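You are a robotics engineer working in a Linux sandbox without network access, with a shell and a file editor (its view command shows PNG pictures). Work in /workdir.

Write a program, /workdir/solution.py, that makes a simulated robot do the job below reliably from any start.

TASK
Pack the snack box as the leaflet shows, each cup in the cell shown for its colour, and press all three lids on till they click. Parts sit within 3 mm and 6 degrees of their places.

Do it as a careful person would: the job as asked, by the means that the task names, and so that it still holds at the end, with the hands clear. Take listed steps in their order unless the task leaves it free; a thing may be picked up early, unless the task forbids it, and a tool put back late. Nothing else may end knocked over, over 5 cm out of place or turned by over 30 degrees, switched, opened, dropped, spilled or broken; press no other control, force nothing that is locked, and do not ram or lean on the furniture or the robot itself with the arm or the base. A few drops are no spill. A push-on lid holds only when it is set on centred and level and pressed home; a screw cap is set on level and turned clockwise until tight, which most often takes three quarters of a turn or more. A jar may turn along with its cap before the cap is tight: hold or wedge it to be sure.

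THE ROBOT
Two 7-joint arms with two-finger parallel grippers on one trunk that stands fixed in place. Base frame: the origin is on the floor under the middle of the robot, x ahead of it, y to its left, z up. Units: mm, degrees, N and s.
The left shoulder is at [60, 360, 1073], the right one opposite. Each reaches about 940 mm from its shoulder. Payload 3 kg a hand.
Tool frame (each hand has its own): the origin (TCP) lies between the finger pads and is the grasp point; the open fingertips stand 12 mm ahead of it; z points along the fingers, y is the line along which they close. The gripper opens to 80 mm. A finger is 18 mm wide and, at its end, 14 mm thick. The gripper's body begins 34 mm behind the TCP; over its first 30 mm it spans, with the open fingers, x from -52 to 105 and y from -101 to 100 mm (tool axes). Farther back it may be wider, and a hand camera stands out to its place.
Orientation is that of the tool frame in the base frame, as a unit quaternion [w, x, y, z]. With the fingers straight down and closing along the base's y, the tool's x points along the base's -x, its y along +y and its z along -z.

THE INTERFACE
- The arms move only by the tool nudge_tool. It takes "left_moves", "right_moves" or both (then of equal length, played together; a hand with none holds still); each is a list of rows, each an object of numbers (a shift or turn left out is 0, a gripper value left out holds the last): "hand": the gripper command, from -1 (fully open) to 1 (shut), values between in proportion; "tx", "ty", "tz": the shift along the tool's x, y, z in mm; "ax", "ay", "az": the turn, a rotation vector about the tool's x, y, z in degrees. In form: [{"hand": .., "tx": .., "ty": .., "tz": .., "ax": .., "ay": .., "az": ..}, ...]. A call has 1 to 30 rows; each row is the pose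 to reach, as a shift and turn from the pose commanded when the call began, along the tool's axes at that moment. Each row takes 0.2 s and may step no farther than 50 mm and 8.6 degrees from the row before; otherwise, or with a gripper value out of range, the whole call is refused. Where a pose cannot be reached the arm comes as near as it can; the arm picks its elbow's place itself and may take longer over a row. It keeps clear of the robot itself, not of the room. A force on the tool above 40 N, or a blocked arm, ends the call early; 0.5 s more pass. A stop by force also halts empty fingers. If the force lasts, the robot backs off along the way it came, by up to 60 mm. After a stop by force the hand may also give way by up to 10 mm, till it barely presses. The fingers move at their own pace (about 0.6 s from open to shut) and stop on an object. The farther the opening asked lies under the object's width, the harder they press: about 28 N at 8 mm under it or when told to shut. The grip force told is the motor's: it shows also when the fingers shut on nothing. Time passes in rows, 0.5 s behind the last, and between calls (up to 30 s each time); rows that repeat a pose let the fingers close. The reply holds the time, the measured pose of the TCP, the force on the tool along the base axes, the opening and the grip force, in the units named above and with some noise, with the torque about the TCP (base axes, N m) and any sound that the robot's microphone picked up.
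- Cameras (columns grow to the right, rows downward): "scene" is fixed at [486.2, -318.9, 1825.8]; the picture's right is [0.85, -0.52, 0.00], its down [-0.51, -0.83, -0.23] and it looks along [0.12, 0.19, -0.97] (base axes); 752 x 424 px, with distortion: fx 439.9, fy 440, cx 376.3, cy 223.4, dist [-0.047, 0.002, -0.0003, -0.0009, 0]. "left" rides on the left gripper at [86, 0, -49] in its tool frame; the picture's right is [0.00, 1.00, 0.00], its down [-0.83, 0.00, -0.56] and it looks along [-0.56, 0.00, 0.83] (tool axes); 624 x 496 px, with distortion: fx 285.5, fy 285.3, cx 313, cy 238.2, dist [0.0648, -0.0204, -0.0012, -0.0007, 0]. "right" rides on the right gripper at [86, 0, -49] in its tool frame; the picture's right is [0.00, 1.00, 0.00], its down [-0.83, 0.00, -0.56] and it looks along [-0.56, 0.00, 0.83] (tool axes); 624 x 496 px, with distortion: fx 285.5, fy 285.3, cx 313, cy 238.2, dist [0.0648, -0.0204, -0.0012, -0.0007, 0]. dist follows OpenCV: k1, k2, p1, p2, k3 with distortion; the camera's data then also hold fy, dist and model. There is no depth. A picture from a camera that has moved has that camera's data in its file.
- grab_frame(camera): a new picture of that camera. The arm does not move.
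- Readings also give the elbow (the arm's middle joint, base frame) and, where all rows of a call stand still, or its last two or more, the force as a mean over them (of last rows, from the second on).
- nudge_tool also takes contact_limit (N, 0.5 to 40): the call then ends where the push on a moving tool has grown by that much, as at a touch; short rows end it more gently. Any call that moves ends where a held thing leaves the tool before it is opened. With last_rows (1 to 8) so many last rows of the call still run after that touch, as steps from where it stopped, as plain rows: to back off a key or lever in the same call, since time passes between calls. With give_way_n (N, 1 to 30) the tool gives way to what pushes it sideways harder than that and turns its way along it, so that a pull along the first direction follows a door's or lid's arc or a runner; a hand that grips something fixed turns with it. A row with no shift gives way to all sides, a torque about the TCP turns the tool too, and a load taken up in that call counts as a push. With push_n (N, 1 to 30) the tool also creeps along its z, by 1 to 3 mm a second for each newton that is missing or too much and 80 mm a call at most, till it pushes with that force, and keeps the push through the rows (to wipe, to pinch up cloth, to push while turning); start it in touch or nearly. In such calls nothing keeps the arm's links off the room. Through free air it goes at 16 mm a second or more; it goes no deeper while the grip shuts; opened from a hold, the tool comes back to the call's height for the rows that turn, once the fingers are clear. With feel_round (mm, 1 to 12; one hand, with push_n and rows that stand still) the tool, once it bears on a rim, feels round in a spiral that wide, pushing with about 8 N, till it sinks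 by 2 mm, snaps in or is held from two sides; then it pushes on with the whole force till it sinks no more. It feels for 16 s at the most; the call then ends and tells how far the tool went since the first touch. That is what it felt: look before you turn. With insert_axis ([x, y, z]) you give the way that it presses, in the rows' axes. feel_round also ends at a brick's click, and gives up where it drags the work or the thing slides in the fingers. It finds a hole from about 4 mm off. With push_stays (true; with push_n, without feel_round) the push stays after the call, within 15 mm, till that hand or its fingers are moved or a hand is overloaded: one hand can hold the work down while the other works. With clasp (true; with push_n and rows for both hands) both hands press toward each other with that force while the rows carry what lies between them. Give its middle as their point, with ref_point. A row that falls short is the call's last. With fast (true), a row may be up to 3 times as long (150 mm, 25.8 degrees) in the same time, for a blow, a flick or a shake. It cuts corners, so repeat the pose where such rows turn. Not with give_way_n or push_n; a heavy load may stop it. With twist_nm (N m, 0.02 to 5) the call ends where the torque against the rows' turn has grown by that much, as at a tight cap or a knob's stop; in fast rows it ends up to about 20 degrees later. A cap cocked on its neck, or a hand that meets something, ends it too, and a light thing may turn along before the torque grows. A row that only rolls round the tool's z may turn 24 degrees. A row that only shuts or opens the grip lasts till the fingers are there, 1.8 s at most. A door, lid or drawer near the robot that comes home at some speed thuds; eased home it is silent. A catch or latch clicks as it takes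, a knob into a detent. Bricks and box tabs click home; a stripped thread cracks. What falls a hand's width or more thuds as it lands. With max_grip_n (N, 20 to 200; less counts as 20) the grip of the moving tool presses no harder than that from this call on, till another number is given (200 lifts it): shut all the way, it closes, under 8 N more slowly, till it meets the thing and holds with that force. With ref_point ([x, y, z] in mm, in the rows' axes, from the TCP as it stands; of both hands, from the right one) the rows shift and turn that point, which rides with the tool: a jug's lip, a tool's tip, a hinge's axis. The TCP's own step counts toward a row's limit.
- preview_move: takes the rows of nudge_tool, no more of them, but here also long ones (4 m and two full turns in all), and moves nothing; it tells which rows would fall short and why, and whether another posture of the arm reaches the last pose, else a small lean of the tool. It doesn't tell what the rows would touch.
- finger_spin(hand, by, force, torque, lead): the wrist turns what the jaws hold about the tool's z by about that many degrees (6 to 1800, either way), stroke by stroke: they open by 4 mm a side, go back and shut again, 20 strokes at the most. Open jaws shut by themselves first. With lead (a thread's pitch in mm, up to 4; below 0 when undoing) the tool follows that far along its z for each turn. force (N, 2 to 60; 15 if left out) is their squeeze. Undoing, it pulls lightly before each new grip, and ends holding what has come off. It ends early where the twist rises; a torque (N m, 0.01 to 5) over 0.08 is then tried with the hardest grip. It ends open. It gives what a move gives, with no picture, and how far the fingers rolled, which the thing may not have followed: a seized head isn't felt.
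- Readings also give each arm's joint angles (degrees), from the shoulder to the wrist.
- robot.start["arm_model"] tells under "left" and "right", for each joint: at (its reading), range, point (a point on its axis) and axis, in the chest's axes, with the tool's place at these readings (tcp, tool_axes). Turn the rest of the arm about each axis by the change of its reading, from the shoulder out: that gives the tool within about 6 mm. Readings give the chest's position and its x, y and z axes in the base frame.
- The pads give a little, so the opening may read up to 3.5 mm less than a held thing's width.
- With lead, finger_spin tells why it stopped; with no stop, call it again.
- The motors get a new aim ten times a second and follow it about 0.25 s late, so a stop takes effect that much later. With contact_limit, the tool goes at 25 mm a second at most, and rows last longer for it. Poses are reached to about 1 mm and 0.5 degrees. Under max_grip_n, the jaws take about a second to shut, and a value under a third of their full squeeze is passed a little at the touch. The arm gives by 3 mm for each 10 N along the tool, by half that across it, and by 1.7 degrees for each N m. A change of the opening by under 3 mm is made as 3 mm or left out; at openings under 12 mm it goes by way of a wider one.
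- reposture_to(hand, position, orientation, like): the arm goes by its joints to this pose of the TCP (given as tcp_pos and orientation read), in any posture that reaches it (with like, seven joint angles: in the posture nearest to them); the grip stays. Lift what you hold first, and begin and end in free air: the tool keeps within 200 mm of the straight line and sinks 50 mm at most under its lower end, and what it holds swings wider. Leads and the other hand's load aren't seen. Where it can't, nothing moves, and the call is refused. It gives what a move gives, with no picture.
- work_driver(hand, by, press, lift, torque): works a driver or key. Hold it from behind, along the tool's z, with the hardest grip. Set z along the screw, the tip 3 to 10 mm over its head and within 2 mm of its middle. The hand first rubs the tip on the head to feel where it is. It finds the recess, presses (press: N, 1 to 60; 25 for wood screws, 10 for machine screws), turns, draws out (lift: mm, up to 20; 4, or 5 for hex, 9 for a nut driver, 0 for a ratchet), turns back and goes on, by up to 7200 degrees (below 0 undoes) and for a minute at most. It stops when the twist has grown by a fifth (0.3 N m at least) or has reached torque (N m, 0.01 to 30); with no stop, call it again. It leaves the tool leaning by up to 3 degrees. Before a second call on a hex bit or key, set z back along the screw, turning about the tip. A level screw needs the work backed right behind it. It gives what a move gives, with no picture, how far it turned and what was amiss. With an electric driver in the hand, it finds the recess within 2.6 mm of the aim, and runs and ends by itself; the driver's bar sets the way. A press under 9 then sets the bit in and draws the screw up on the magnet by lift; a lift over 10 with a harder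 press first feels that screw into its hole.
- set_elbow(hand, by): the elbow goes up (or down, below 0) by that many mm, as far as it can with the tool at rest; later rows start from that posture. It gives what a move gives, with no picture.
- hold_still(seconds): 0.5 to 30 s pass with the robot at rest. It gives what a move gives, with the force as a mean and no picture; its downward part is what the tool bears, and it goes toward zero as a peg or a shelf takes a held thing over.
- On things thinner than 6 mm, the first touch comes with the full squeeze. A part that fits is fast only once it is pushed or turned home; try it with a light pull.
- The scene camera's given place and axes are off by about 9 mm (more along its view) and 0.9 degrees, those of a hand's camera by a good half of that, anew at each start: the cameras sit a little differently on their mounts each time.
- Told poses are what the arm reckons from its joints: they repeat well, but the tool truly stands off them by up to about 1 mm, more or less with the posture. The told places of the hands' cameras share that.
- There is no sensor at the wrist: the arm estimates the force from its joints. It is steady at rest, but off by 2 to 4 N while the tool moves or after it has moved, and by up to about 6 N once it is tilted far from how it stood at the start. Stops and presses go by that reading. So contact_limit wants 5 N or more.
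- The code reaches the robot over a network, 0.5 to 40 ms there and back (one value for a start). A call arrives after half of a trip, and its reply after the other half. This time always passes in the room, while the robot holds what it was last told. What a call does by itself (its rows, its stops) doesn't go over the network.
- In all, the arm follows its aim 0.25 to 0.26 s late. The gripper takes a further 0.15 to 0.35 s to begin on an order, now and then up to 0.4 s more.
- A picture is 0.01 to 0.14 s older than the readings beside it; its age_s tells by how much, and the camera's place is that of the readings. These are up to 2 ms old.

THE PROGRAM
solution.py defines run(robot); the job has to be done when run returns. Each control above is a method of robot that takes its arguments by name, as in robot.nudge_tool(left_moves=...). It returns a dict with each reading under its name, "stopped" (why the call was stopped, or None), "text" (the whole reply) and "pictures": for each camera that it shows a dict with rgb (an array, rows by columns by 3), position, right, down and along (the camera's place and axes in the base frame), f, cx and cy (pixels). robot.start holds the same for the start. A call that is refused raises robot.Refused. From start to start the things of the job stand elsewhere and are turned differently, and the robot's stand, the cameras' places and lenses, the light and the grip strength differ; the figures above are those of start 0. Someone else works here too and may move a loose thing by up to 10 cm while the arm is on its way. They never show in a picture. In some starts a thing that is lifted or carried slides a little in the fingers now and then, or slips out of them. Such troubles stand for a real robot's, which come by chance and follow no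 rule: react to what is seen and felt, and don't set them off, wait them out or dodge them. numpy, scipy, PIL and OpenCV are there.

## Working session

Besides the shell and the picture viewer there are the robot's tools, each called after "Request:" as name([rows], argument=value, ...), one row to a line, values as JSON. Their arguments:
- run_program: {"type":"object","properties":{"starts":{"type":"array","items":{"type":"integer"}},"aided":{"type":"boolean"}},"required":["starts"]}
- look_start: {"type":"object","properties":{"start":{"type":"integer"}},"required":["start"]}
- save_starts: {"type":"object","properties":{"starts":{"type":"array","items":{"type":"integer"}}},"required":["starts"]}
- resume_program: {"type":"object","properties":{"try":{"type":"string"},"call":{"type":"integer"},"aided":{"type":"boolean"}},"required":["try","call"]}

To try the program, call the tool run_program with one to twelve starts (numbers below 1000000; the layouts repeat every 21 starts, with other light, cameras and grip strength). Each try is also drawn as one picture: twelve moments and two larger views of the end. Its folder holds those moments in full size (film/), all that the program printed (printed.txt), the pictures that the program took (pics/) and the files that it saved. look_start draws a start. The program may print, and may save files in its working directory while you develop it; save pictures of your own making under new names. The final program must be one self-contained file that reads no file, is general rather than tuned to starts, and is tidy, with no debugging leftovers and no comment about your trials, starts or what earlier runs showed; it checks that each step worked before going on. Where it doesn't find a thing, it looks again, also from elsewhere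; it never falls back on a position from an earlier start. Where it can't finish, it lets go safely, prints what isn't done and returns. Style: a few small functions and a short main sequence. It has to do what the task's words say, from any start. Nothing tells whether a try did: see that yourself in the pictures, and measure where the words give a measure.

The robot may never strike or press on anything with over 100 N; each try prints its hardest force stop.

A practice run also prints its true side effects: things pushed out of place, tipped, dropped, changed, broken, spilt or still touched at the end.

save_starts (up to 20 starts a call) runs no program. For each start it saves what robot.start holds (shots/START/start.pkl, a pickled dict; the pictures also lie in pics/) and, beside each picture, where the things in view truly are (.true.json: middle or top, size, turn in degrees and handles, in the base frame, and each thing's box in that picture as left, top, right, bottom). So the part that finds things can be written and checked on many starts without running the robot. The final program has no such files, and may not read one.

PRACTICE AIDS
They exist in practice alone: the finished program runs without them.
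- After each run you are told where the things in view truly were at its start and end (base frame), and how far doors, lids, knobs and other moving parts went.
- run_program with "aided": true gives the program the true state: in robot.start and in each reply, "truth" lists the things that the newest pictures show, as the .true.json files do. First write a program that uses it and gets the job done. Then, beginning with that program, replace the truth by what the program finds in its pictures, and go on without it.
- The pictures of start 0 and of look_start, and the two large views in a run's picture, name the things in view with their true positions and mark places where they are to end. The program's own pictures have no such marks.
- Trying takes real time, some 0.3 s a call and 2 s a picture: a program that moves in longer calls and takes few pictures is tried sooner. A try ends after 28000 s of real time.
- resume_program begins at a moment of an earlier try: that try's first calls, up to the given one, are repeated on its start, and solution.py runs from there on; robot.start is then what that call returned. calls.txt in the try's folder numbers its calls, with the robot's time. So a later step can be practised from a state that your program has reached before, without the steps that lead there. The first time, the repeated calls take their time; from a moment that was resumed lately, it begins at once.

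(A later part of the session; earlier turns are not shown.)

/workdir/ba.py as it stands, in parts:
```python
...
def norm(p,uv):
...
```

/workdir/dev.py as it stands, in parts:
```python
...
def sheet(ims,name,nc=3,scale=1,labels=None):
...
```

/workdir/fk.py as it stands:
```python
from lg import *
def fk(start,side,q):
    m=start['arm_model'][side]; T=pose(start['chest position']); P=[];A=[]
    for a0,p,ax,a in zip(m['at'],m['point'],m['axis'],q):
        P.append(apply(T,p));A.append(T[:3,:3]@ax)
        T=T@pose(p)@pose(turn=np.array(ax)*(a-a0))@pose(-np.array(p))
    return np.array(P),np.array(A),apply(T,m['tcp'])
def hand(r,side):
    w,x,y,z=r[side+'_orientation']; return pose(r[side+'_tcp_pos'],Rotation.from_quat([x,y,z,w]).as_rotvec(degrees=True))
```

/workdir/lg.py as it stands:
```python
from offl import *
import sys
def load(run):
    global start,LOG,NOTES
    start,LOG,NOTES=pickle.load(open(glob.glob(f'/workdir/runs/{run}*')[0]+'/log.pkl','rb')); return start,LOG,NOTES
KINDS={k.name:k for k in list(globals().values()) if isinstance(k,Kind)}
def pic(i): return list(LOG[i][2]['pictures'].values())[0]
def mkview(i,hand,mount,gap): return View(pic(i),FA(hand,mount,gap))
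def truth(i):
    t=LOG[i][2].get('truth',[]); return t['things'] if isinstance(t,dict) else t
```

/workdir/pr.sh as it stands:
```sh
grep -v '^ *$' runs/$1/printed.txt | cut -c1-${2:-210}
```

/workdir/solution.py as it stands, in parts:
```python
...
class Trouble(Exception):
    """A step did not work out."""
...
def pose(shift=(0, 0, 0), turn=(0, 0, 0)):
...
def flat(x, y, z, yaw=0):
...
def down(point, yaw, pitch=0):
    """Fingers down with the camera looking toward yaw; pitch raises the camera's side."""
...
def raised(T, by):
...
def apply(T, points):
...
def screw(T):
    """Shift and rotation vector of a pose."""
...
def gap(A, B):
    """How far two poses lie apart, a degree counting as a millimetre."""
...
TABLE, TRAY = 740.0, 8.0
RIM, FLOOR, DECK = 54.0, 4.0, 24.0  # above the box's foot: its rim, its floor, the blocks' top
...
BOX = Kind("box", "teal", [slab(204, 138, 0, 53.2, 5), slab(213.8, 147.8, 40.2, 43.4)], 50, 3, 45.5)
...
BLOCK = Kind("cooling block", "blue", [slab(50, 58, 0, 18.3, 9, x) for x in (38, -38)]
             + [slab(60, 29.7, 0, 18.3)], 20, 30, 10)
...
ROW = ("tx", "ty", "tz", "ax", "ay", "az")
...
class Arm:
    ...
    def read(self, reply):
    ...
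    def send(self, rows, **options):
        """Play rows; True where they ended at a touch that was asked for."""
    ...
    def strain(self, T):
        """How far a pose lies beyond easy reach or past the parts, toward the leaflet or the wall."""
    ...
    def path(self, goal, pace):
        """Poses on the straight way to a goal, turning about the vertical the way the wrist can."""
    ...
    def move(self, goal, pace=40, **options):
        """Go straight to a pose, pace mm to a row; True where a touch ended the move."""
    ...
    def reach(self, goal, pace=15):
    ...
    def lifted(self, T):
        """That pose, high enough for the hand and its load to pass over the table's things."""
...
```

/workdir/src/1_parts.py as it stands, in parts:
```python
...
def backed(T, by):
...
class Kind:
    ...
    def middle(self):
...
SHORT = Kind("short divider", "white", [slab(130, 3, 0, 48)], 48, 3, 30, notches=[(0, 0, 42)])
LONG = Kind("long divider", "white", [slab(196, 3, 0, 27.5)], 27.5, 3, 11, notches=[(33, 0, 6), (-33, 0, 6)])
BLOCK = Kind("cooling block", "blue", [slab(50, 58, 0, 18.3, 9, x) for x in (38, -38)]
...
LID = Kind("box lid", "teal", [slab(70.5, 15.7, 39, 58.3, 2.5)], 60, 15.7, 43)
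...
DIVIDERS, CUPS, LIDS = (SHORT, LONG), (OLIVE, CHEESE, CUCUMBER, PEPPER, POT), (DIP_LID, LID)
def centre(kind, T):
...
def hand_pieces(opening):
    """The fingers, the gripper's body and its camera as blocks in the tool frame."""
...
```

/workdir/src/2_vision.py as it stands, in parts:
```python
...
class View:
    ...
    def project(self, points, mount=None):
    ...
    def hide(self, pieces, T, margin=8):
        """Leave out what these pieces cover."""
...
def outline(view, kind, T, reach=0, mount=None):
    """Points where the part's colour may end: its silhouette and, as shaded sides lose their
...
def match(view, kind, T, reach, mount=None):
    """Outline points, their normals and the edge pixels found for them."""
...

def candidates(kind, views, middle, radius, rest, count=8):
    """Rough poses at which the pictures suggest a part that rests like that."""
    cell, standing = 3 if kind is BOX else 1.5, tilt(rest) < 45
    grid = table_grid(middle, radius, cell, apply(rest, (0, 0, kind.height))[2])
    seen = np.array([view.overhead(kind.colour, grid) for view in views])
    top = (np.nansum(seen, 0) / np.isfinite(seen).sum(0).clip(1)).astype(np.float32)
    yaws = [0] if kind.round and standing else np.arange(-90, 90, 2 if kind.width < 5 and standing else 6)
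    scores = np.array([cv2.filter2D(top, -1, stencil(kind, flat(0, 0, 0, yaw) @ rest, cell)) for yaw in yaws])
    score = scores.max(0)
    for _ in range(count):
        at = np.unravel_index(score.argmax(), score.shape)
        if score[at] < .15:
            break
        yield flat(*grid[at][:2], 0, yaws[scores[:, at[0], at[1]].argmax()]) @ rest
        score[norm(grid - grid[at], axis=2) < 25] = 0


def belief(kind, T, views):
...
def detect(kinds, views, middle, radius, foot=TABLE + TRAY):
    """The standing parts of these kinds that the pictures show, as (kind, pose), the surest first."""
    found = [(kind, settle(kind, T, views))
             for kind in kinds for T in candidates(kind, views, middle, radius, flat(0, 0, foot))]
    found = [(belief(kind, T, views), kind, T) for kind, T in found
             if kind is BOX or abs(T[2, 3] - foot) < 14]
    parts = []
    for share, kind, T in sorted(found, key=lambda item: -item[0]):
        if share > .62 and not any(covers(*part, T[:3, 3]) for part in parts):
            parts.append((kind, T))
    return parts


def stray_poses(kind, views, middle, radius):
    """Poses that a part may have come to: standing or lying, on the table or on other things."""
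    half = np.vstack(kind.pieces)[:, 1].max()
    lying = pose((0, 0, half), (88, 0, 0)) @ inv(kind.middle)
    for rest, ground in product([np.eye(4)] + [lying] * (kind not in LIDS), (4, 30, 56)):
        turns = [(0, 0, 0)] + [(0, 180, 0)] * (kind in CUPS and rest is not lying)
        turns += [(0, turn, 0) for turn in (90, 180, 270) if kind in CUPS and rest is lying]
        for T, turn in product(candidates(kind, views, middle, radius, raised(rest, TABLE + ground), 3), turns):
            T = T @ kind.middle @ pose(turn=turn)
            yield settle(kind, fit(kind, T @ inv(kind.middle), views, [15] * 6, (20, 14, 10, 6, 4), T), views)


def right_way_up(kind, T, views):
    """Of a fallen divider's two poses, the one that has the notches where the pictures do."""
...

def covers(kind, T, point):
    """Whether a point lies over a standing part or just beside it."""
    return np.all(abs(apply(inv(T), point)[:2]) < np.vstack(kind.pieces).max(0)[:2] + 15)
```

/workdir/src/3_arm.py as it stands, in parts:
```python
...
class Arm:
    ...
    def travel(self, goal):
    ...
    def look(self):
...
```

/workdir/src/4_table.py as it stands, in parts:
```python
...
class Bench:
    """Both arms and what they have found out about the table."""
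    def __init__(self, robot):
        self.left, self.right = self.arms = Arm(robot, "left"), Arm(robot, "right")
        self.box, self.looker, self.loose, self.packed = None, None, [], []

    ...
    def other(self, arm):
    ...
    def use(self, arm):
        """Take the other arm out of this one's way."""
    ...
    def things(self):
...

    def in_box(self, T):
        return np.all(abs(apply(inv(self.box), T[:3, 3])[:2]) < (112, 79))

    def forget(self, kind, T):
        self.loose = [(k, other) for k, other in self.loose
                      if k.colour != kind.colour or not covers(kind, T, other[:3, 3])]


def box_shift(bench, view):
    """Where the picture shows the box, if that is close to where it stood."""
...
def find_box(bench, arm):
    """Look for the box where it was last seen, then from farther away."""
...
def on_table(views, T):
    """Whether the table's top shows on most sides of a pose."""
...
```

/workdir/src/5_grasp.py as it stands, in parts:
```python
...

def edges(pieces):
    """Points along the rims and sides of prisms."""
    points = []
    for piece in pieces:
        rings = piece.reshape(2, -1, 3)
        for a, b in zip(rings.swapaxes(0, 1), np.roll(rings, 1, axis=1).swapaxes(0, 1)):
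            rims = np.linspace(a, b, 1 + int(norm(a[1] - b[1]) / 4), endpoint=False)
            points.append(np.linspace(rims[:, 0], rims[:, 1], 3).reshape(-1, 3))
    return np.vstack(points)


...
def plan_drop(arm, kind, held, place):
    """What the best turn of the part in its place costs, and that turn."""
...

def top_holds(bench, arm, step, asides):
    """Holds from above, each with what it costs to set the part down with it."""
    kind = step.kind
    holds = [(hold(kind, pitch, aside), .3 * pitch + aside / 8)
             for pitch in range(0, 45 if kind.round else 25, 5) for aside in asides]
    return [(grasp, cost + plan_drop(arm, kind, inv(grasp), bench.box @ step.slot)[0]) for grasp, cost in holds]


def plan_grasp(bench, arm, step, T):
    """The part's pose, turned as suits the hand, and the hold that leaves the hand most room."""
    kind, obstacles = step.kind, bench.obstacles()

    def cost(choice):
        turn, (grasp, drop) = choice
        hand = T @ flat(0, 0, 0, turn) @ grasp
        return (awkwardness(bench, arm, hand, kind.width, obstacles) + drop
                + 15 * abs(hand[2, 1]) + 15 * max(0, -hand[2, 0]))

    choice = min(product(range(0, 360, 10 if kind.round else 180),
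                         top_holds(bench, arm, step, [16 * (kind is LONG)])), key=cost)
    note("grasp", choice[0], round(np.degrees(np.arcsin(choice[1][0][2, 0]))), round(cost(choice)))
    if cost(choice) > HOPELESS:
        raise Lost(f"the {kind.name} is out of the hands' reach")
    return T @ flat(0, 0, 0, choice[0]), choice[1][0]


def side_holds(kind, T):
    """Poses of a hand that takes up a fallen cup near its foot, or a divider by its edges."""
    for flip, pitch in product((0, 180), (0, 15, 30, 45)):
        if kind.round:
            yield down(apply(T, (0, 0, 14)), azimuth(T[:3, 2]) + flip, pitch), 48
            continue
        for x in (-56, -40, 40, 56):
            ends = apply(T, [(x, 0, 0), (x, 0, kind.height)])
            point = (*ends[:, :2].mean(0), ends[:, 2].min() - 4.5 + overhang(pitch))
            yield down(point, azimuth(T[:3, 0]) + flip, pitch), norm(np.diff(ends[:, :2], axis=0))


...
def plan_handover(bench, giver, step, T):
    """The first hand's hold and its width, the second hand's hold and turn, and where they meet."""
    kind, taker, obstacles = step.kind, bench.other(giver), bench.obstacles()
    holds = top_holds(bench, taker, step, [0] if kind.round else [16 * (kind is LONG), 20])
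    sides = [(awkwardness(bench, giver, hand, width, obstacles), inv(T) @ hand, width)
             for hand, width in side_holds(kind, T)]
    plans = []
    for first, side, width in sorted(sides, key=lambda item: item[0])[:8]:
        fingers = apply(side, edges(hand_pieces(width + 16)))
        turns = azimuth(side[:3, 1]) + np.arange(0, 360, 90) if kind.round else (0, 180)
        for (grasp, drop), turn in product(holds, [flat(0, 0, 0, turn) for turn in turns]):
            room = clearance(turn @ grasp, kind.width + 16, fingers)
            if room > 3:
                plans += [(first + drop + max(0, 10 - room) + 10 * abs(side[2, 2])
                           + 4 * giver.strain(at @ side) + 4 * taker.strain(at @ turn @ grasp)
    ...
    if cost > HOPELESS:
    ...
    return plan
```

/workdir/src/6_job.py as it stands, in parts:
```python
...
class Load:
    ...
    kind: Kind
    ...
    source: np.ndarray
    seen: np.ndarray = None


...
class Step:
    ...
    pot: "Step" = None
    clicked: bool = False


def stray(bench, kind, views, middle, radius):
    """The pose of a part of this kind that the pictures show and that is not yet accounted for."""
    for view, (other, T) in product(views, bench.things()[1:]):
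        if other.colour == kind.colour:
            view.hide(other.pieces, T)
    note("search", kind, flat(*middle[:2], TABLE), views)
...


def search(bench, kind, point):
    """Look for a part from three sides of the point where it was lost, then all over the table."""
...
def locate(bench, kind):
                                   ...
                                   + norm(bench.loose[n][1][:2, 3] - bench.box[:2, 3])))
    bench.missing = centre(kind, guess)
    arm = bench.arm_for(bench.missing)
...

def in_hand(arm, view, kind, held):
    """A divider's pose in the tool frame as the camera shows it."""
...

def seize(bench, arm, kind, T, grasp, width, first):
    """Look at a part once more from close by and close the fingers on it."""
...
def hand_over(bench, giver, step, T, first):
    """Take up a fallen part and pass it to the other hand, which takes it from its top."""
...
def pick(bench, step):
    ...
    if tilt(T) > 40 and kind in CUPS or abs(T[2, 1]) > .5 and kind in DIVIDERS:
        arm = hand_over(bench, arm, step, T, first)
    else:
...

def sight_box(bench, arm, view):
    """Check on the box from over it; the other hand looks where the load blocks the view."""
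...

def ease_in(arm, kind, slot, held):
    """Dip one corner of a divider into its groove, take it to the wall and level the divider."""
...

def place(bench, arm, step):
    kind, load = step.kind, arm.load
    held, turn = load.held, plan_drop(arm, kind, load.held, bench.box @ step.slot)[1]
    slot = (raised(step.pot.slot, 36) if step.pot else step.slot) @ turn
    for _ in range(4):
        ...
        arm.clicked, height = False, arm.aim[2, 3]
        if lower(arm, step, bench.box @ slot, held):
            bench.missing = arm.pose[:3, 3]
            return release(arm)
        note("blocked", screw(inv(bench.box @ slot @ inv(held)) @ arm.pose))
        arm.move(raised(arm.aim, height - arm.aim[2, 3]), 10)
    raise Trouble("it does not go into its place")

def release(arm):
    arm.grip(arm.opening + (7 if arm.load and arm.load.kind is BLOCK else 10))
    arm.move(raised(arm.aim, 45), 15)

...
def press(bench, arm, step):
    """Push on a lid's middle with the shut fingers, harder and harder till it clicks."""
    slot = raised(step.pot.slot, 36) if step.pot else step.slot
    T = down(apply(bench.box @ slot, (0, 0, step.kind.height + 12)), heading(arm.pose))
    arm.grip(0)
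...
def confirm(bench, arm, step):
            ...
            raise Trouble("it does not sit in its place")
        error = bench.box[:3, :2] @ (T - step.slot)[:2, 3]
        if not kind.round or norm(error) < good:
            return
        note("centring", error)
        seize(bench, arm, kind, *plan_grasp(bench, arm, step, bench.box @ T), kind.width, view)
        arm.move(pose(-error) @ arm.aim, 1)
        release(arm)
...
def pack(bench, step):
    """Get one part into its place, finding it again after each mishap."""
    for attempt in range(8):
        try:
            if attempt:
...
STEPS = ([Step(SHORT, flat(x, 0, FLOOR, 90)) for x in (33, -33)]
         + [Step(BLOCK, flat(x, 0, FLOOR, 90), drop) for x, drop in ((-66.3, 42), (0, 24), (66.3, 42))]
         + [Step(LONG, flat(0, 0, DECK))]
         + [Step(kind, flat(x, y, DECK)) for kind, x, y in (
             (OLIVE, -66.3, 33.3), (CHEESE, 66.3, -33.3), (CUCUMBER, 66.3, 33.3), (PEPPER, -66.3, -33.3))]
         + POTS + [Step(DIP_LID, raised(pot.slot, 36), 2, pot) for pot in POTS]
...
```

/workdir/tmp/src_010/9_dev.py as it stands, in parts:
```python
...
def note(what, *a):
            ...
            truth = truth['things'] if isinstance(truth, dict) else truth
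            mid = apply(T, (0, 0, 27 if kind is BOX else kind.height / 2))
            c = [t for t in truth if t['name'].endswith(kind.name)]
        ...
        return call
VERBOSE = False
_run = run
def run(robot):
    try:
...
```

```bash
cd /workdir && cat > ed.py <<'E'
def sub(f,a,b,n=1):
    f='/workdir/src/'+f; s=open(f).read(); assert s.count(a)==n or n==0 and a in s,(f,a,s.count(a)); open(f,'w').write(s.replace(a,b))
def between(f,a,b,new):
    f='/workdir/src/'+f; s=open(f).read(); i=s.index(a); j=s.index(b,i) if b else len(s); open(f,'w').write(s[:i]+new+s[j:])
E
python3 - <<'E'
from ed import *
f='2_vision.py'
between(f,'def covers(',None,'''def covers(kind, T, point, margin=15):
    """Whether a point lies in the part or just beside it."""
    half = (*np.vstack(kind.pieces).max(0)[:2], kind.height / 2)
    return np.all(abs(apply(inv(T @ kind.middle), point)) < np.add(half, margin))
''')
sub(f,"covers(*part, T[:3, 3])","covers(*part, centre(kind, T))")
sub(f,"raised(rest, TABLE + ground), 3)","raised(rest, TABLE + ground))")
sub(f,"rest, count=8):","rest):")
sub(f,"range(count):\n        at","range(8):\n        at")
sub(f,'''        for piece in pieces:
            hull = cv2.convexHull(np.clip(self.project(apply(T, piece)), -9e3, 9e3).astype(np.int32))
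            cv2.fillConvexPoly(self.open, hull, 0)
            cv2.polylines(self.open, [hull], True, 0, margin)
''','''        for piece in pieces:
            if apply(inv(self.hand @ self.arm.mount) @ T, piece)[:, 2].max() > 0:
                hull = cv2.convexHull(np.clip(self.project(apply(T, piece)), -9e3, 9e3).astype(np.int32))
                cv2.fillConvexPoly(self.open, hull, 0)
                cv2.polylines(self.open, [hull], True, 0, margin)
''')
f='4_table.py'
sub(f,"covers(kind, T, other[:3, 3])","covers(kind, T, centre(k, other))")
sub(f,"self.box, self.looker, self.loose, self.packed = None, None, [], []","self.box, self.looker, self.last_seen = None, None, None\n        self.loose, self.packed, self.tried = [], [], []")
sub(f,"    def in_box(",'''    def obstacles(self):
        return np.vstack([apply(T, edges(kind.body)) for kind, T in self.things()])

    def in_box(''')
f='5_grasp.py'
sub(f,"def edges(pieces):","HOPELESS = 200  # no hold is tried that costs more\n\n\ndef edges(pieces):")
f='6_job.py'
sub(f,"bench.missing","bench.last_seen",0)
between(f,"    for view, (other, T) in product(views","def search(",'''    known = [(other, T) for other, T in bench.things()[1:] if other.colour == kind.colour]
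    note("search", kind, flat(*middle[:2], TABLE), views)
    found = [(belief(kind, T, views), T) for T in stray_poses(kind, views, middle, radius)
             if 0 < centre(kind, T)[2] - TABLE + 4 < 115 and not any(covers(*it, centre(kind, T), 5) for it in known)]
    for share, T in sorted(found, key=lambda item: -item[0]):
        if share > .62 and on_table(views, T):
            note("stray", kind, right_way_up(kind, T, views), views)
            return right_way_up(kind, T, views)
    return None


''')
between(f,"def ease_in(","def place(",'''def way_in(arm, step, slot, held):
    """The hand's poses from over a place down to it. A divider dips one corner into its groove,
    feels for the wall there and only then comes level."""
    depth = TABLE + RIM - slot[2, 3]
    if step.kind not in DIVIDERS:
        return [raised(slot, up) @ inv(held) for up in (depth + 17, step.drop)]
    half = step.kind.pieces[0][:, 0].max()
    ways = [[slot @ pose((end * (half + out), 0, up + 7), (0, end * lean, 0)) @ pose((-end * half, 0, -7)) @ inv(held)
             for out, up, lean in ((-.3, depth + 7, 6), (-.3, depth - 7, 6), (2.2, depth - 7, 6),
                                   (1.2, depth - 7, 6), (1.2, depth - 8, 0), (1.2, step.drop, 0))]
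            for end in (1, -1)]
    return min(ways, key=lambda way: arm.strain(way[0]))


def lower(arm, step, way):
    """Take the held part down; False where something stopped it early."""
    arm.reach(way[0])
    touched = any(arm.move(T, 2 if gap(T, arm.aim) < 20 else 4, contact_limit=7) for T in way[1:])
    note("short by", touched, screw(inv(way[-1]) @ arm.pose))
    return not touched or arm.pose[2, 3] - way[-1][2, 3] < (1.5 if step.kind is BLOCK else 10)


''')
sub(f,"lower(arm, step, bench.box @ slot, held)","lower(arm, step, way_in(arm, step, bench.box @ slot, held))")
sub(f,'''        note("blocked", screw(inv(bench.box @ slot @ inv(held)) @ arm.pose))\n''','')
sub(f,"    slot = (raised(step.pot.slot, 36) if step.pot else step.slot) @ turn","    slot = step.aim @ turn")
sub(f,'''    slot = raised(step.pot.slot, 36) if step.pot else step.slot
    T = down(apply(bench.box @ slot,''','''    T = down(apply(bench.box @ step.aim,''')
sub(f,'''    clicked: bool = False
''','''    clicked: bool = False
    error: tuple = (0, 0)

    @property
    def aim(self):
        """Where the part is taken: a dip lid goes to its pot as that was last seen."""
        return pose((*self.pot.error, 0)) @ self.slot if self.pot else self.slot
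''')
sub(f,'''        error = bench.box[:3, :2] @ (T - step.slot)[:2, 3]
        if not kind.round or norm(error) < good:
            return
        note("centring", error)
''','''        step.error = (T - step.slot)[:2, 3]
        if not kind.round or norm(step.error) < good:
            return
        note("centring", step.error)
''')
sub(f,"pose(-error) @ arm.aim","pose(-bench.box[:3, :2] @ step.error) @ arm.aim")
sub(f,"    arm.move(raised(arm.aim, 45), 15)","    arm.move(backed(arm.aim, 50), 15)")
f='9_dev.py'
sub(f,"mid = apply(T, (0, 0, 27 if kind is BOX else kind.height / 2))","mid = apply(T, (0, 0, 27 if kind is BOX else kind.height / 2))")
sub(f,"VERBOSE = False\n",'''VERBOSE = False
exec(DEV)
''')
E
cat > src/8_conf.py <<'E'
DEV = ""
E
cat > drop.txt <<'E'
# test harness: lets go of chosen parts during the carry, once each
_place, _dropped = place, set()
_rng = np.random.default_rng(int(time.time()))
def place(bench, arm, step):
    if STEPS.index(step) in DROPS and step not in _dropped:
        _dropped.add(step)
        start = arm.aim
        way = list(arm.path(arm.lifted(start), 25))
        arm.aim = way[-1]
        slot = step.slot @ plan_drop(arm, step.kind, arm.load.held, bench.box @ step.slot)[1]
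        rest = list(arm.path(arm.lifted(bench.box @ slot @ inv(arm.load.held)), 25))
        arm.aim = start
        k = len(way) - 3 + int(_rng.random() ** 1.5 * len(rest) * .7)
        rows = [dict(zip(ROW, screw(inv(start) @ T).tolist())) for T in (way + rest)[:k + 4]]
        for row in rows[k:]:
            row['hand'] = float(np.clip(1 - (arm.opening + 14) / 40, -1, 1))
        arm.load = None
        arm.send(rows[:30])
        raise Trouble(f"TEST drop at row {k}/{len(way)}+{len(rest)}", arm.pose[:3, 3])
    return _place(bench, arm, step)
E
cat > mk.sh <<'E'
# sh mk.sh [python lines for the test harness] [harness file]
cd /workdir; python3 - "$1" "$2" <<'P'
import sys
t=sys.argv[1]+'\n'+(open(sys.argv[2]).read() if sys.argv[2] else '')
open('src/8_conf.py','w').write('\nDEV = '+repr(t)+'\n')
P
cat src/[1-9]*.py > solution.py; python3 -c "import runpy; runpy.run_path('solution.py')"
E
sed -i 's/\[1-8\]/[1-7]/' offl.py; sh mk.sh; python3 -m pyflakes solution.py 2>/dev/null | head; grep -h "grasp" runs/010*/printed.txt | awk '{print $NF}' | sort -n | tail -8 | tr '\n' ' '
cat > t11.py <<'E'
from fk import *
def note(*a): print(*a)
import offl; offl.note=note
for run,n in (('010_start7',82),('010_start7',86),('010_start13',24)):
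    start,LOG,NOTES=load(run); what,name,T,vs=NOTES[n]; kind=KINDS[name]; views=[mkview(*v) for v in vs]
    class R: pass
    R.start=start; b=Bench(R); b.box=[x[2] for x in NOTES[:n] if x[0]=='calib'][-1]
    step=[s for s in STEPS if s.kind is kind][-1]; b.packed=STEPS[:1]
    P=max(stray_poses(kind,views,T[:2,3],250),key=lambda P:belief(kind,P,views)); P=right_way_up(kind,P,views)
    t=time.time(); side,width,grasp,turn,at=plan_handover(b,b.right,step,P); print(round(time.time()-t,1),width,(at@side)[:3].T,(at@turn@grasp)[:3].T,sep='\n')
E
python3 t11.py
```

```text
10 15 31 32 32 33 36 42 handover 7.5 [85, 88, 537, 265, 84, 1, 1, 1] [  0.     0.    14.    38.93 -36.18  88.18] [  0.   0.  45.   0. 180.   0.] [   0.      0.      0.     -0.     -0.   -175.81] [560.   -25.23 930.    -3.52  96.34 147.84]
2.1
48
[[  0.     0.4    0.91]
 [  1.    -0.    -0.  ]
 [ -0.     0.91  -0.4 ]
 [560.   -12.42 935.65]]
[[ -1.    -0.     0.  ]
 [ -0.     0.4   -0.91]
 [  0.    -0.91  -0.4 ]
 [560.    15.94 948.17]]
handover 4.4 [1, 1, 1, 1, 1, 0, 0, 0] [  0.     0.    14.    71.56  72.66 -66.71] [   0.      0.     45.74   -0.   -175.     -0.  ] [  0.     0.     0.     0.     0.   -89.12] [560.   -25.23 930.    39.23  46.57 146.15]
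2.0
48
[[ -0.56  -0.49  -0.67]
 [ -0.81   0.47   0.34]
 [  0.15   0.74  -0.66]
 [567.7  -19.18 940.  ]]
[[ -0.14  -0.73   0.67]
 [ -0.81   0.47   0.34]
 [ -0.56  -0.5   -0.66]
 [585.15  -5.46 962.69]]
handover 73.3 [97, 46, 63, 157, 204, 111, 82, 157, 356, 263, 83, 157, 531, 440, 68, 157, 96, 45, 62, 156, 211, 110, 103, 156, 360, 274, 107, 154, 550, 463, 110, 154] [ 41.67   4.47  25.11 -47.42 -95.32  74.51] [-20.   0.  42.   0. 180.   0.] [0. 0. 0. 0. 0. 0.] [ 560.     -3.08  930.    -55.28  -17.49 -127.65]
0.3
46.74708822422493
[[  0.92  -0.34  -0.2 ]
 [ -0.38  -0.62  -0.69]
 [  0.12   0.71  -0.7 ]
 [556.37 -15.67 977.07]]
[[  0.49   0.5   -0.71]
 [  0.67  -0.74  -0.05]
 [ -0.55  -0.45  -0.7 ]
 [593.17  25.88 945.01]]
```

```bash
cd /workdir && python3 -c "
from ed import *
sub('3_arm.py','3 * (26 - bend)','1.5 * (24 - bend)')" && sh mk.sh "DROPS=(1,5,6,7,8)" drop.txt
```

```text
(no output)
```

Request:
run_program(starts=[9], aided=true)

```text
start 9: the program ran to its end; ended at 1035 s after 529 calls; force stops 0; side effects: none; picture: runs/011_start9/film.png
truly, at the start (base frame, mm): snack box middle [677.0, -29.0, 767.0], turned -56.0 degrees; cooling block middle [508.0, 372.0, 758.0], turned -23.0 degrees; cooling block middle [553.0, 255.0, 758.0], turned -90.0 degrees; cooling block middle [496.0, 137.0, 758.0], turned -11.0 degrees; short divider middle [560.0, -245.0, 772.0], turned 0.0 degrees; short divider middle [560.0, -285.0, 772.0], turned 0.0 degrees; long divider middle [600.0, -205.0, 762.0], turned 0.0 degrees; pepper cup middle [643.0, -444.0, 770.0], turned 138.0 degrees; cucumber cup middle [522.0, -347.0, 770.0], turned -90.0 degrees; cheese cup middle [666.0, -362.0, 770.0], turned -179.0 degrees; olive cup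 middle [501.0, -450.0, 770.0], turned -47.0 degrees; hummus pot middle [702.0, -260.0, 770.0], turned -19.0 degrees; hummus pot middle [746.0, -426.0, 770.0], turned 90.0 degrees; dip lid middle [814.0, -344.0, 754.0], turned -98.0 degrees; dip lid middle [824.0, -453.0, 751.0], turned -30.0 degrees; snack box lid middle [725.0, 255.0, 778.0], turned -90.0 degrees
truly, at the end (base frame, mm): snack box middle [647.0, -23.0, 767.0], turned -57.0 degrees; cooling block middle [508.0, 372.0, 758.0], turned -23.0 degrees; cooling block middle [553.0, 255.0, 758.0], turned -90.0 degrees; cooling block middle [496.0, 137.0, 758.0], turned -11.0 degrees; short divider middle [559.0, -247.0, 772.0], turned 0.0 degrees; short divider middle [559.0, -285.0, 772.0], turned 0.0 degrees; long divider middle [600.0, -205.0, 762.0], turned 0.0 degrees; pepper cup middle [643.0, -444.0, 770.0], turned 138.0 degrees; cucumber cup middle [522.0, -347.0, 770.0], turned -90.0 degrees; cheese cup middle [666.0, -362.0, 770.0], turned -179.0 degrees; olive cup middle [501.0, -450.0, 770.0], turned -47.0 degrees; hummus pot middle [702.0, -260.0, 770.0], turned -19.0 degrees; hummus pot middle [746.0, -426.0, 770.0], turned 90.0 degrees; dip lid middle [814.0, -344.0, 754.0], turned -98.0 degrees; dip lid middle [824.0, -453.0, 751.0], turned -30.0 degrees; snack box lid middle [725.0, 255.0, 778.0], turned -90.0 degrees
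```

```bash
cd /workdir && sh pr.sh 011_start9 200 | sed -n 14,48p
```

```text
[77] loose [('cooling block', '(507.1,372.8,748.4) y67.2 t0.0'), ('cooling block', '(495.8,136.9,746.5) y79.5 t0.0'), ('cooling block', '(552.5,255.4,749.0) y-0.1 t0.0'), ('box lid', '(723.9,257.0,747
[79] n11 locate short divider (560.5,-245.1,748.5) y0.2 t0.0 sup [0.95] off [ 1.4 -0.3 -0.  -0.  -0.   0.2] | true-est [-0.5  0.1 -0.5] y0.0 t0
[79] grasp 0 5 2
[82] n12 pick short divider (560.3,-245.0,748.3) y0.2 t0.0 sup [0.95, 0.96] | true-est [-0.3 -0.  -0.3] y0.0 t0
[87] n13 held short divider (560.6,-244.9,748.3) y0.4 t0.3 sup [0.73] off [ 0.1  0.1  0.2  0.  -0.3  0.1] | true-est [-0.5  0.  -0.3] y0.0 t0
[91] n14 held short divider (662.9,-50.7,811.4) y33.9 t4.4 sup [0.69] off [-3.1  0.2 -4.5  0.   5.   0.1] | true-est [ 0.5 -0.2  3.7] y34.0 t0
[91] n15 box box (647.2,-22.5,740.0) y-56.4 t0.0 sup [0.0] off [ 0.  0.  0.  0.  0. -0.] | true-est [-0.2 -0.5  0. ] y-57.0 t0
[95] n16 box box (647.4,-22.5,740.0) y-56.2 t0.0 sup [1.0] off [ 0.1  0.2  0.  -0.  -0.   0.2] | true-est [-0.4 -0.5 -0. ] y-57.0 t0
[95] n17 found box (647.4,-22.5,740.0) y-56.2 t0.0 sup [1.0] | true-est [-0.4 -0.5  0. ] y-57.0 t0
[99] n18 held short divider (667.6,-48.9,821.2) y33.4 t5.5 sup [0.83] off [-0.1 -0.1  0.5 -0.  -0.2 -0.1] | true-est [ 0.3  0.1 -1.1] y33.0 t5
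[99] n19 box box (647.4,-22.5,740.0) y-56.2 t0.0 sup [0.0] off [0. 0. 0. 0. 0. 0.] | true-est [-0.4 -0.5  0. ] y-57.0 t0
[103] n20 box box (647.3,-22.1,740.0) y-56.2 t0.0 sup [1.0] off [-0.4  0.1  0.  -0.  -0.   0. ] | true-est [-0.3 -0.9 -0. ] y-57.0 t0
[103] n21 found box (647.3,-22.1,740.0) y-56.2 t0.0 sup [1.0] | true-est [-0.3 -0.9  0. ] y-57.0 t0
[107] n22 held short divider (662.8,-51.0,813.3) y34.7 t4.9 sup [0.76] off [-3.2  0.5 -3.2 -0.3  5.2  0.5] | true-est [ 0.5 -0.3  2.8] y34.0 t0
[107] n23 box box (647.3,-22.1,740.0) y-56.2 t0.0 sup [0.0] off [-0.  0.  0.  0.  0.  0.] | true-est [-0.3 -0.9  0. ] y-57.0 t0
[111] n24 box box (647.5,-22.3,740.0) y-56.3 t0.0 sup [1.0] off [ 0.3  0.1  0.  -0.  -0.  -0.1] | true-est [-0.5 -0.7 -0. ] y-57.0 t0
[111] n25 found box (647.5,-22.3,740.0) y-56.3 t0.0 sup [1.0] | true-est [-0.5 -0.7  0. ] y-57.0 t0
[115] n26 held short divider (667.9,-48.5,820.1) y33.1 t5.7 sup [0.86] off [-0.2 -0.   0.4  0.  -0.  -0.1] | true-est [-0.  -0.1 -1. ] y33.0 t5
[115] n27 box box (647.5,-22.3,740.0) y-56.3 t0.0 sup [0.0] off [0. 0. 0. 0. 0. 0.] | true-est [-0.5 -0.7  0. ] y-57.0 t0
[119] n28 box box (647.4,-22.8,740.0) y-56.4 t0.0 sup [0.99] off [ 0.3 -0.4  0.  -0.  -0.  -0.1] | true-est [-0.4 -0.2 -0. ] y-57.0 t0
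[119] n29 found box (647.4,-22.8,740.0) y-56.4 t0.0 sup [0.99] | true-est [-0.4 -0.2  0. ] y-57.0 t0
short divider: it does not go into its place
   [122] right t218.3 {'contact_limit': 7} [561.1, -245.1, 790.7] F [0.0, 0.0, 1.0] open 2.7 30.2 stopped in row 12 (right hand) TOUCH
[133] n30 search short divider (561.1,-245.1,740.0) y-0.0 t0.0 sup [0.98, 0.96, 0.57] | true-est [-1.1  0.1  8. ] y0.0 t0
[133] n31 stray short divider (560.5,-245.1,746.8) y0.2 t0.0 sup [1.0, 0.99, 0.94] | true-est [-0.5  0.1  1.2] y0.0 t0
[135] n32 box box (646.8,-22.3,740.0) y-56.3 t0.0 sup [0.93] off [-0.7 -0.2 -0.  -0.  -0.   0. ] | true-est [ 0.2 -0.7  0. ] y-57.0 t0
[135] n33 found box (646.8,-22.3,740.0) y-56.3 t0.0 sup [0.93] | true-est [ 0.2 -0.7  0. ] y-57.0 t0
[137] n34 locate short divider (560.4,-244.9,746.9) y0.1 t0.0 sup [0.95] off [-0.1  0.1  0.1 -0.   0.  -0.1] | true-est [-0.4 -0.1  1.1] y0.0 t0
[137] grasp 0 5 2
[139] n35 pick short divider (560.5,-245.3,748.0) y0.2 t0.0 sup [0.96, 0.96] | true-est [-0.5  0.3  0. ] y0.0 t0
[144] n36 held short divider (560.9,-245.0,749.4) y0.2 t0.4 sup [0.73] off [ 0.3  0.1  1.5  0.  -0.1  0.1] | true-est [-0.8  0.1 -1.4] y0.0 t0
[148] n37 held short divider (660.0,-52.4,815.3) y34.5 t7.3 sup [0.62] off [-5.5  0.5 -2.5 -0.6  7.2  0.5] | true-est [2.6 0.6 0.9] y34.0 t0
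[148] n38 box box (646.8,-22.3,740.0) y-56.3 t0.0 sup [0.0] off [-0. -0.  0.  0.  0.  0.] | true-est [ 0.2 -0.7  0. ] y-57.0 t0
[152] n39 box box (647.2,-22.2,740.0) y-56.3 t0.0 sup [1.0] off [ 0.1  0.4  0.  -0.  -0.   0. ] | true-est [-0.2 -0.8 -0. ] y-57.0 t0
[152] n40 found box (647.2,-22.2,740.0) y-56.3 t0.0 sup [1.0] | true-est [-0.2 -0.8  0. ] y-57.0 t0
```

```bash
cd /workdir && cat > t12.py <<'E'
from fk import *
start,LOG,NOTES=load('011_start9'); ims=[]
for n in (13,14,37):
    what,name,T,vs=NOTES[n]; v=mkview(*vs[0]); kind=KINDS[name]
    im=cv2.resize(v.rgb*1.2,None,fx=3,fy=3,interpolation=cv2.INTER_CUBIC)
    for a in outline(v,kind,T,2)[1]: cv2.circle(im,tuple(np.round((a+.5)*3-.5).astype(int).tolist()),1,(1,0,1),-1)
    for a in match(v,kind,T,2)[2]: cv2.circle(im,tuple(np.round((a+.5)*3-.5).astype(int).tolist()),1,(0,1,0),-1)
    ims.append(u8(im[300:1300,750:1150]))
sheet(ims,'a.jpg',3)
E
python3 t12.py
```

```text
(no output)
```

View /workdir/tmp/a.jpg

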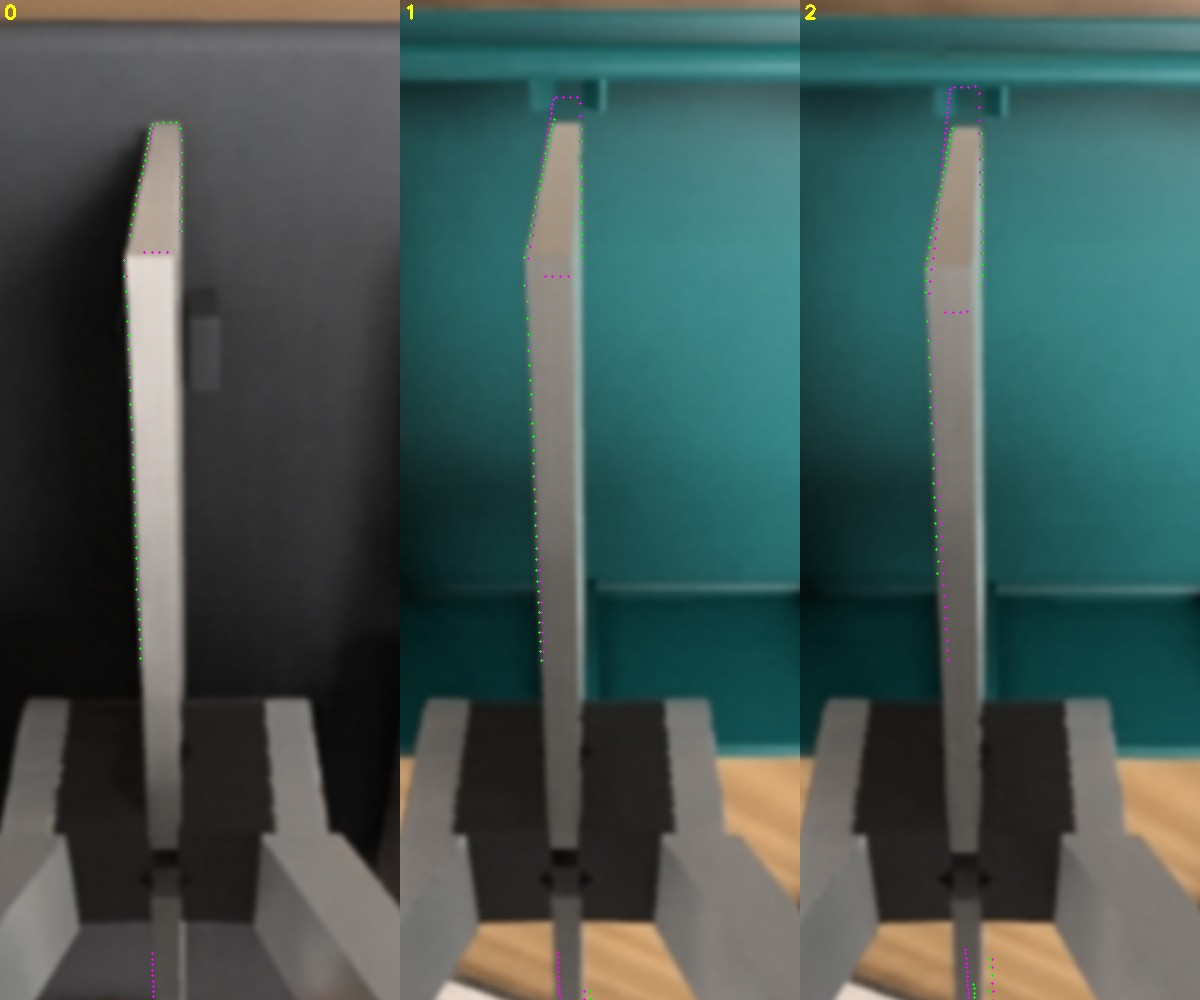

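```bash
cd /workdir && cat > t13.py <<'E'
from fk import *
start,LOG,NOTES=load('010_start13')
L=[x for x in NOTES if x[0]=='pick' and x[1]=='long divider'][0][2]
ims=[]
for k in (1,2):
    v=mkview(*NOTES[24][3][k]); s=6
    im=cv2.resize(v.rgb*1.3,None,fx=s,fy=s,interpolation=cv2.INTER_CUBIC)
    for x in range(-100,101,10):
        for z in (0,5,10,15,27.5):
            y=1.5 
            a=v.project(apply(L,(x,y,z))); cv2.circle(im,tuple(np.round((a+.5)*s-.5).astype(int).tolist()),2,(1,0,1) if x else (0,1,0),-1)
    u=(v.project(apply(L,(0,0,12)))*s).astype(int); im=np.pad(im,((600,600),(600,600),(0,0)))[u[1]:u[1]+1200,u[0]:u[0]+1200]
    if k==1: im=im.transpose(1,0,2)
    ims.append(u8(im[450:750]))
sheet(ims,'a.jpg',1)
E
python3 t13.py
```

```text
(no output)
```

View /workdir/tmp/a.jpg

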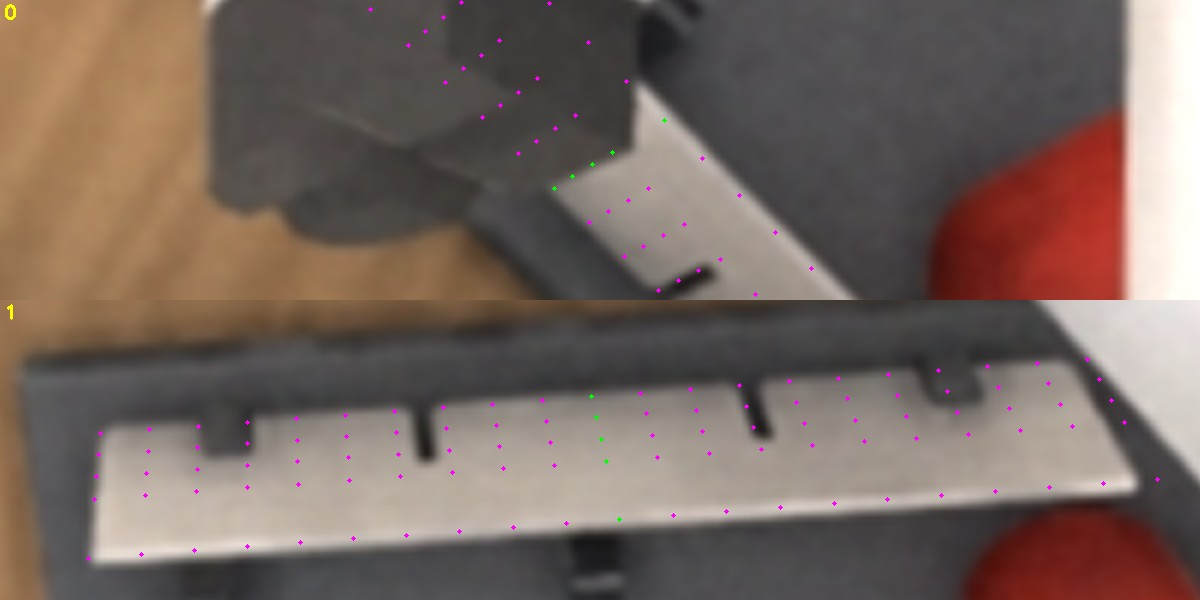

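```bash
cd /workdir && python3 - <<'E'
from ed import *
sub('1_parts.py','27.5, 3, 11,','27.5, 3, 9,')
f='5_grasp.py'
sub(f,"top_holds(bench, arm, step, [16 * (kind is LONG)])","top_holds(bench, arm, step)")
sub(f,"def top_holds(bench, arm, step, asides):","def top_holds(bench, arm, step, asides=(0,)):")
sub(f,"[0] if kind.round else [16 * (kind is LONG), 20]","[0] if kind.round else [0, 20, -20]")
sub(f,".3 * pitch + aside / 8",".3 * pitch + abs(aside) / 4")
sub(f,"for x in (-56, -40, 40, 56):","for x in (-56, -40, 40, 56) + (-85, 85) * (kind is LONG):")
f='6_job.py'
sub(f,"    seen: np.ndarray = None\n","")
between(f,"def in_hand(","def seize(","")
between(f,"        arm = hand_over(bench","# -----",'''        return hand_over(bench, arm, step, T, first)
    seize(bench, arm, kind, *plan_grasp(bench, arm, step, T), kind.width, first)
    return arm


''')
between(f,"def sight_box(","def way_in(",'''def sight_box(bench, arm):
    """Whether the box stands where it did; the other hand looks where the load blocks the view."""
    load, watcher = arm.load, bench.other(arm)
    if load.kind in (BLOCK, LID):
        view = watcher.look()
        view.hide(hand_pieces(arm.opening), arm.pose, 12)
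    else:
        view = arm.look()
    view.hide(load.kind.body, arm.pose @ load.held, 14)
    T = box_shift(bench, view)
    if T is None or gap(T, bench.box) > 6:
        find_box(bench, bench.use(watcher))
        return False
    if view.arm is arm:
        bench.box = T
    return True


''')
between(f,"def lower(","def release(",'''def place(bench, arm, step):
    held = arm.load.held
    slot = step.aim @ plan_drop(arm, step.kind, held, bench.box @ step.slot)[1]
    for _ in range(3):
        bench.use(arm).travel(raised(bench.box @ slot @ inv(held), RIM + 22 - slot[2, 3]))
        if sight_box(bench, arm):
            break
    first, *way = way_in(arm, step, bench.box @ slot, held)
    arm.reach(first)
    arm.clicked = False
    touched = any(arm.move(T, 2 if gap(T, arm.aim) < 20 else 4, contact_limit=7) for T in way)
    note("short by", touched, screw(inv(way[-1]) @ arm.pose))
    if touched and arm.pose[2, 3] - way[-1][2, 3] > (1.5 if step.kind is BLOCK else 11):
        raise Trouble("it does not go into its place")
    bench.last_seen = arm.pose[:3, 3]
    release(arm)


''')
E
sh mk.sh "DROPS=(1,5,6,7,8)" drop.txt
```

```text
(no output)
```

Request:
run_program(starts=[9,17], aided=true)

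```text
start 9: the program ran to its end; ended at 439 s after 251 calls; force stops 1, the hardest at 40 N; side effects: none; picture: runs/012_start9/film.png
truly, at the start (base frame, mm): snack box middle [677.0, -29.0, 767.0], turned -56.0 degrees; cooling block middle [508.0, 372.0, 758.0], turned -23.0 degrees; cooling block middle [553.0, 255.0, 758.0], turned -90.0 degrees; cooling block middle [496.0, 137.0, 758.0], turned -11.0 degrees; short divider middle [560.0, -245.0, 772.0], turned 0.0 degrees; short divider middle [560.0, -285.0, 772.0], turned 0.0 degrees; long divider middle [600.0, -205.0, 762.0], turned 0.0 degrees; pepper cup middle [643.0, -444.0, 770.0], turned 138.0 degrees; cucumber cup middle [522.0, -347.0, 770.0], turned -90.0 degrees; cheese cup middle [666.0, -362.0, 770.0], turned -179.0 degrees; olive cup middle [501.0, -450.0, 770.0], turned -47.0 degrees; hummus pot middle [702.0, -260.0, 770.0], turned -19.0 degrees; hummus pot middle [746.0, -426.0, 770.0], turned 90.0 degrees; dip lid middle [814.0, -344.0, 754.0], turned -98.0 degrees; dip lid middle [824.0, -453.0, 751.0], turned -30.0 degrees; snack box lid middle [725.0, 255.0, 778.0], turned -90.0 degrees
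truly, at the end (base frame, mm): snack box middle [649.0, -23.0, 767.0], turned -56.0 degrees; cooling block middle [508.0, 372.0, 758.0], turned -23.0 degrees; cooling block middle [553.0, 255.0, 758.0], turned -90.0 degrees; cooling block middle [496.0, 137.0, 758.0], turned -11.0 degrees; short divider middle [667.0, -50.0, 768.0], turned 34.0 degrees; short divider middle [542.0, -161.0, 746.0], turned -6.0 degrees; long divider middle [600.0, -205.0, 762.0], turned 0.0 degrees; pepper cup middle [643.0, -444.0, 770.0], turned 138.0 degrees; cucumber cup middle [522.0, -347.0, 770.0], turned -90.0 degrees; cheese cup middle [666.0, -362.0, 770.0], turned -179.0 degrees; olive cup middle [501.0, -450.0, 770.0], turned -47.0 degrees; hummus pot middle [702.0, -260.0, 770.0], turned -19.0 degrees; hummus pot middle [746.0, -426.0, 770.0], turned 90.0 degrees; dip lid middle [816.0, -344.0, 754.0], turned -97.0 degrees; dip lid middle [824.0, -453.0, 751.0], turned -30.0 degrees; snack box lid middle [725.0, 255.0, 778.0], turned -90.0 degrees

start 17: the program ran to its end; ended at 670 s after 404 calls; force stops 0; side effects: none; picture: runs/012_start17/film.png
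truly, at the start (base frame, mm): snack box middle [771.0, 31.0, 767.0], turned 26.0 degrees; cooling block middle [619.0, 398.0, 758.0], turned -90.0 degrees; cooling block middle [618.0, 310.0, 758.0], turned -90.0 degrees; cooling block middle [544.0, 180.0, 757.0], turned 18.0 degrees; short divider middle [594.0, -212.0, 772.0], turned 3.0 degrees; short divider middle [596.0, -252.0, 772.0], turned 3.0 degrees; long divider middle [631.0, -169.0, 762.0], turned 3.0 degrees; pepper cup middle [676.0, -396.0, 770.0], turned -3.0 degrees; cucumber cup middle [562.0, -316.0, 770.0], turned -87.0 degrees; cheese cup middle [646.0, -311.0, 770.0], turned -87.0 degrees; olive cup middle [551.0, -396.0, 770.0], turned 17.0 degrees; hummus pot middle [729.0, -306.0, 770.0], turned -87.0 degrees; hummus pot middle [721.0, -226.0, 770.0], turned -99.0 degrees; dip lid middle [847.0, -292.0, 754.0], turned -34.0 degrees; dip lid middle [778.0, -400.0, 754.0], turned -26.0 degrees; snack box lid middle [790.0, 309.0, 778.0], turned -90.0 degrees
truly, at the end (base frame, mm): snack box middle [669.0, -6.0, 767.0], turned 28.0 degrees; cooling block middle [610.0, -37.0, 754.0], turned -152.0 degrees; cooling block middle [727.0, 26.0, 754.0], turned -153.0 degrees; cooling block middle [668.0, -6.0, 754.0], turned 28.0 degrees; short divider middle [640.0, -22.0, 768.0], turned 118.0 degrees; short divider middle [698.0, 9.0, 768.0], turned 118.0 degrees; long divider middle [669.0, -6.0, 778.0], turned -152.0 degrees; pepper cup middle [675.0, -393.0, 770.0], turned -2.0 degrees; cucumber cup middle [560.0, -315.0, 770.0], turned -86.0 degrees; cheese cup middle [643.0, -308.0, 770.0], turned -86.0 degrees; olive cup middle [681.0, -188.0, 775.0], turned -43.0 degrees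; hummus pot middle [727.0, -302.0, 770.0], turned -86.0 degrees; hummus pot middle [719.0, -226.0, 770.0], turned -97.0 degrees; dip lid middle [844.0, -286.0, 754.0], turned -33.0 degrees; dip lid middle [777.0, -396.0, 754.0], turned -26.0 degrees; snack box lid middle [790.0, 309.0, 778.0], turned -90.0 degrees
```

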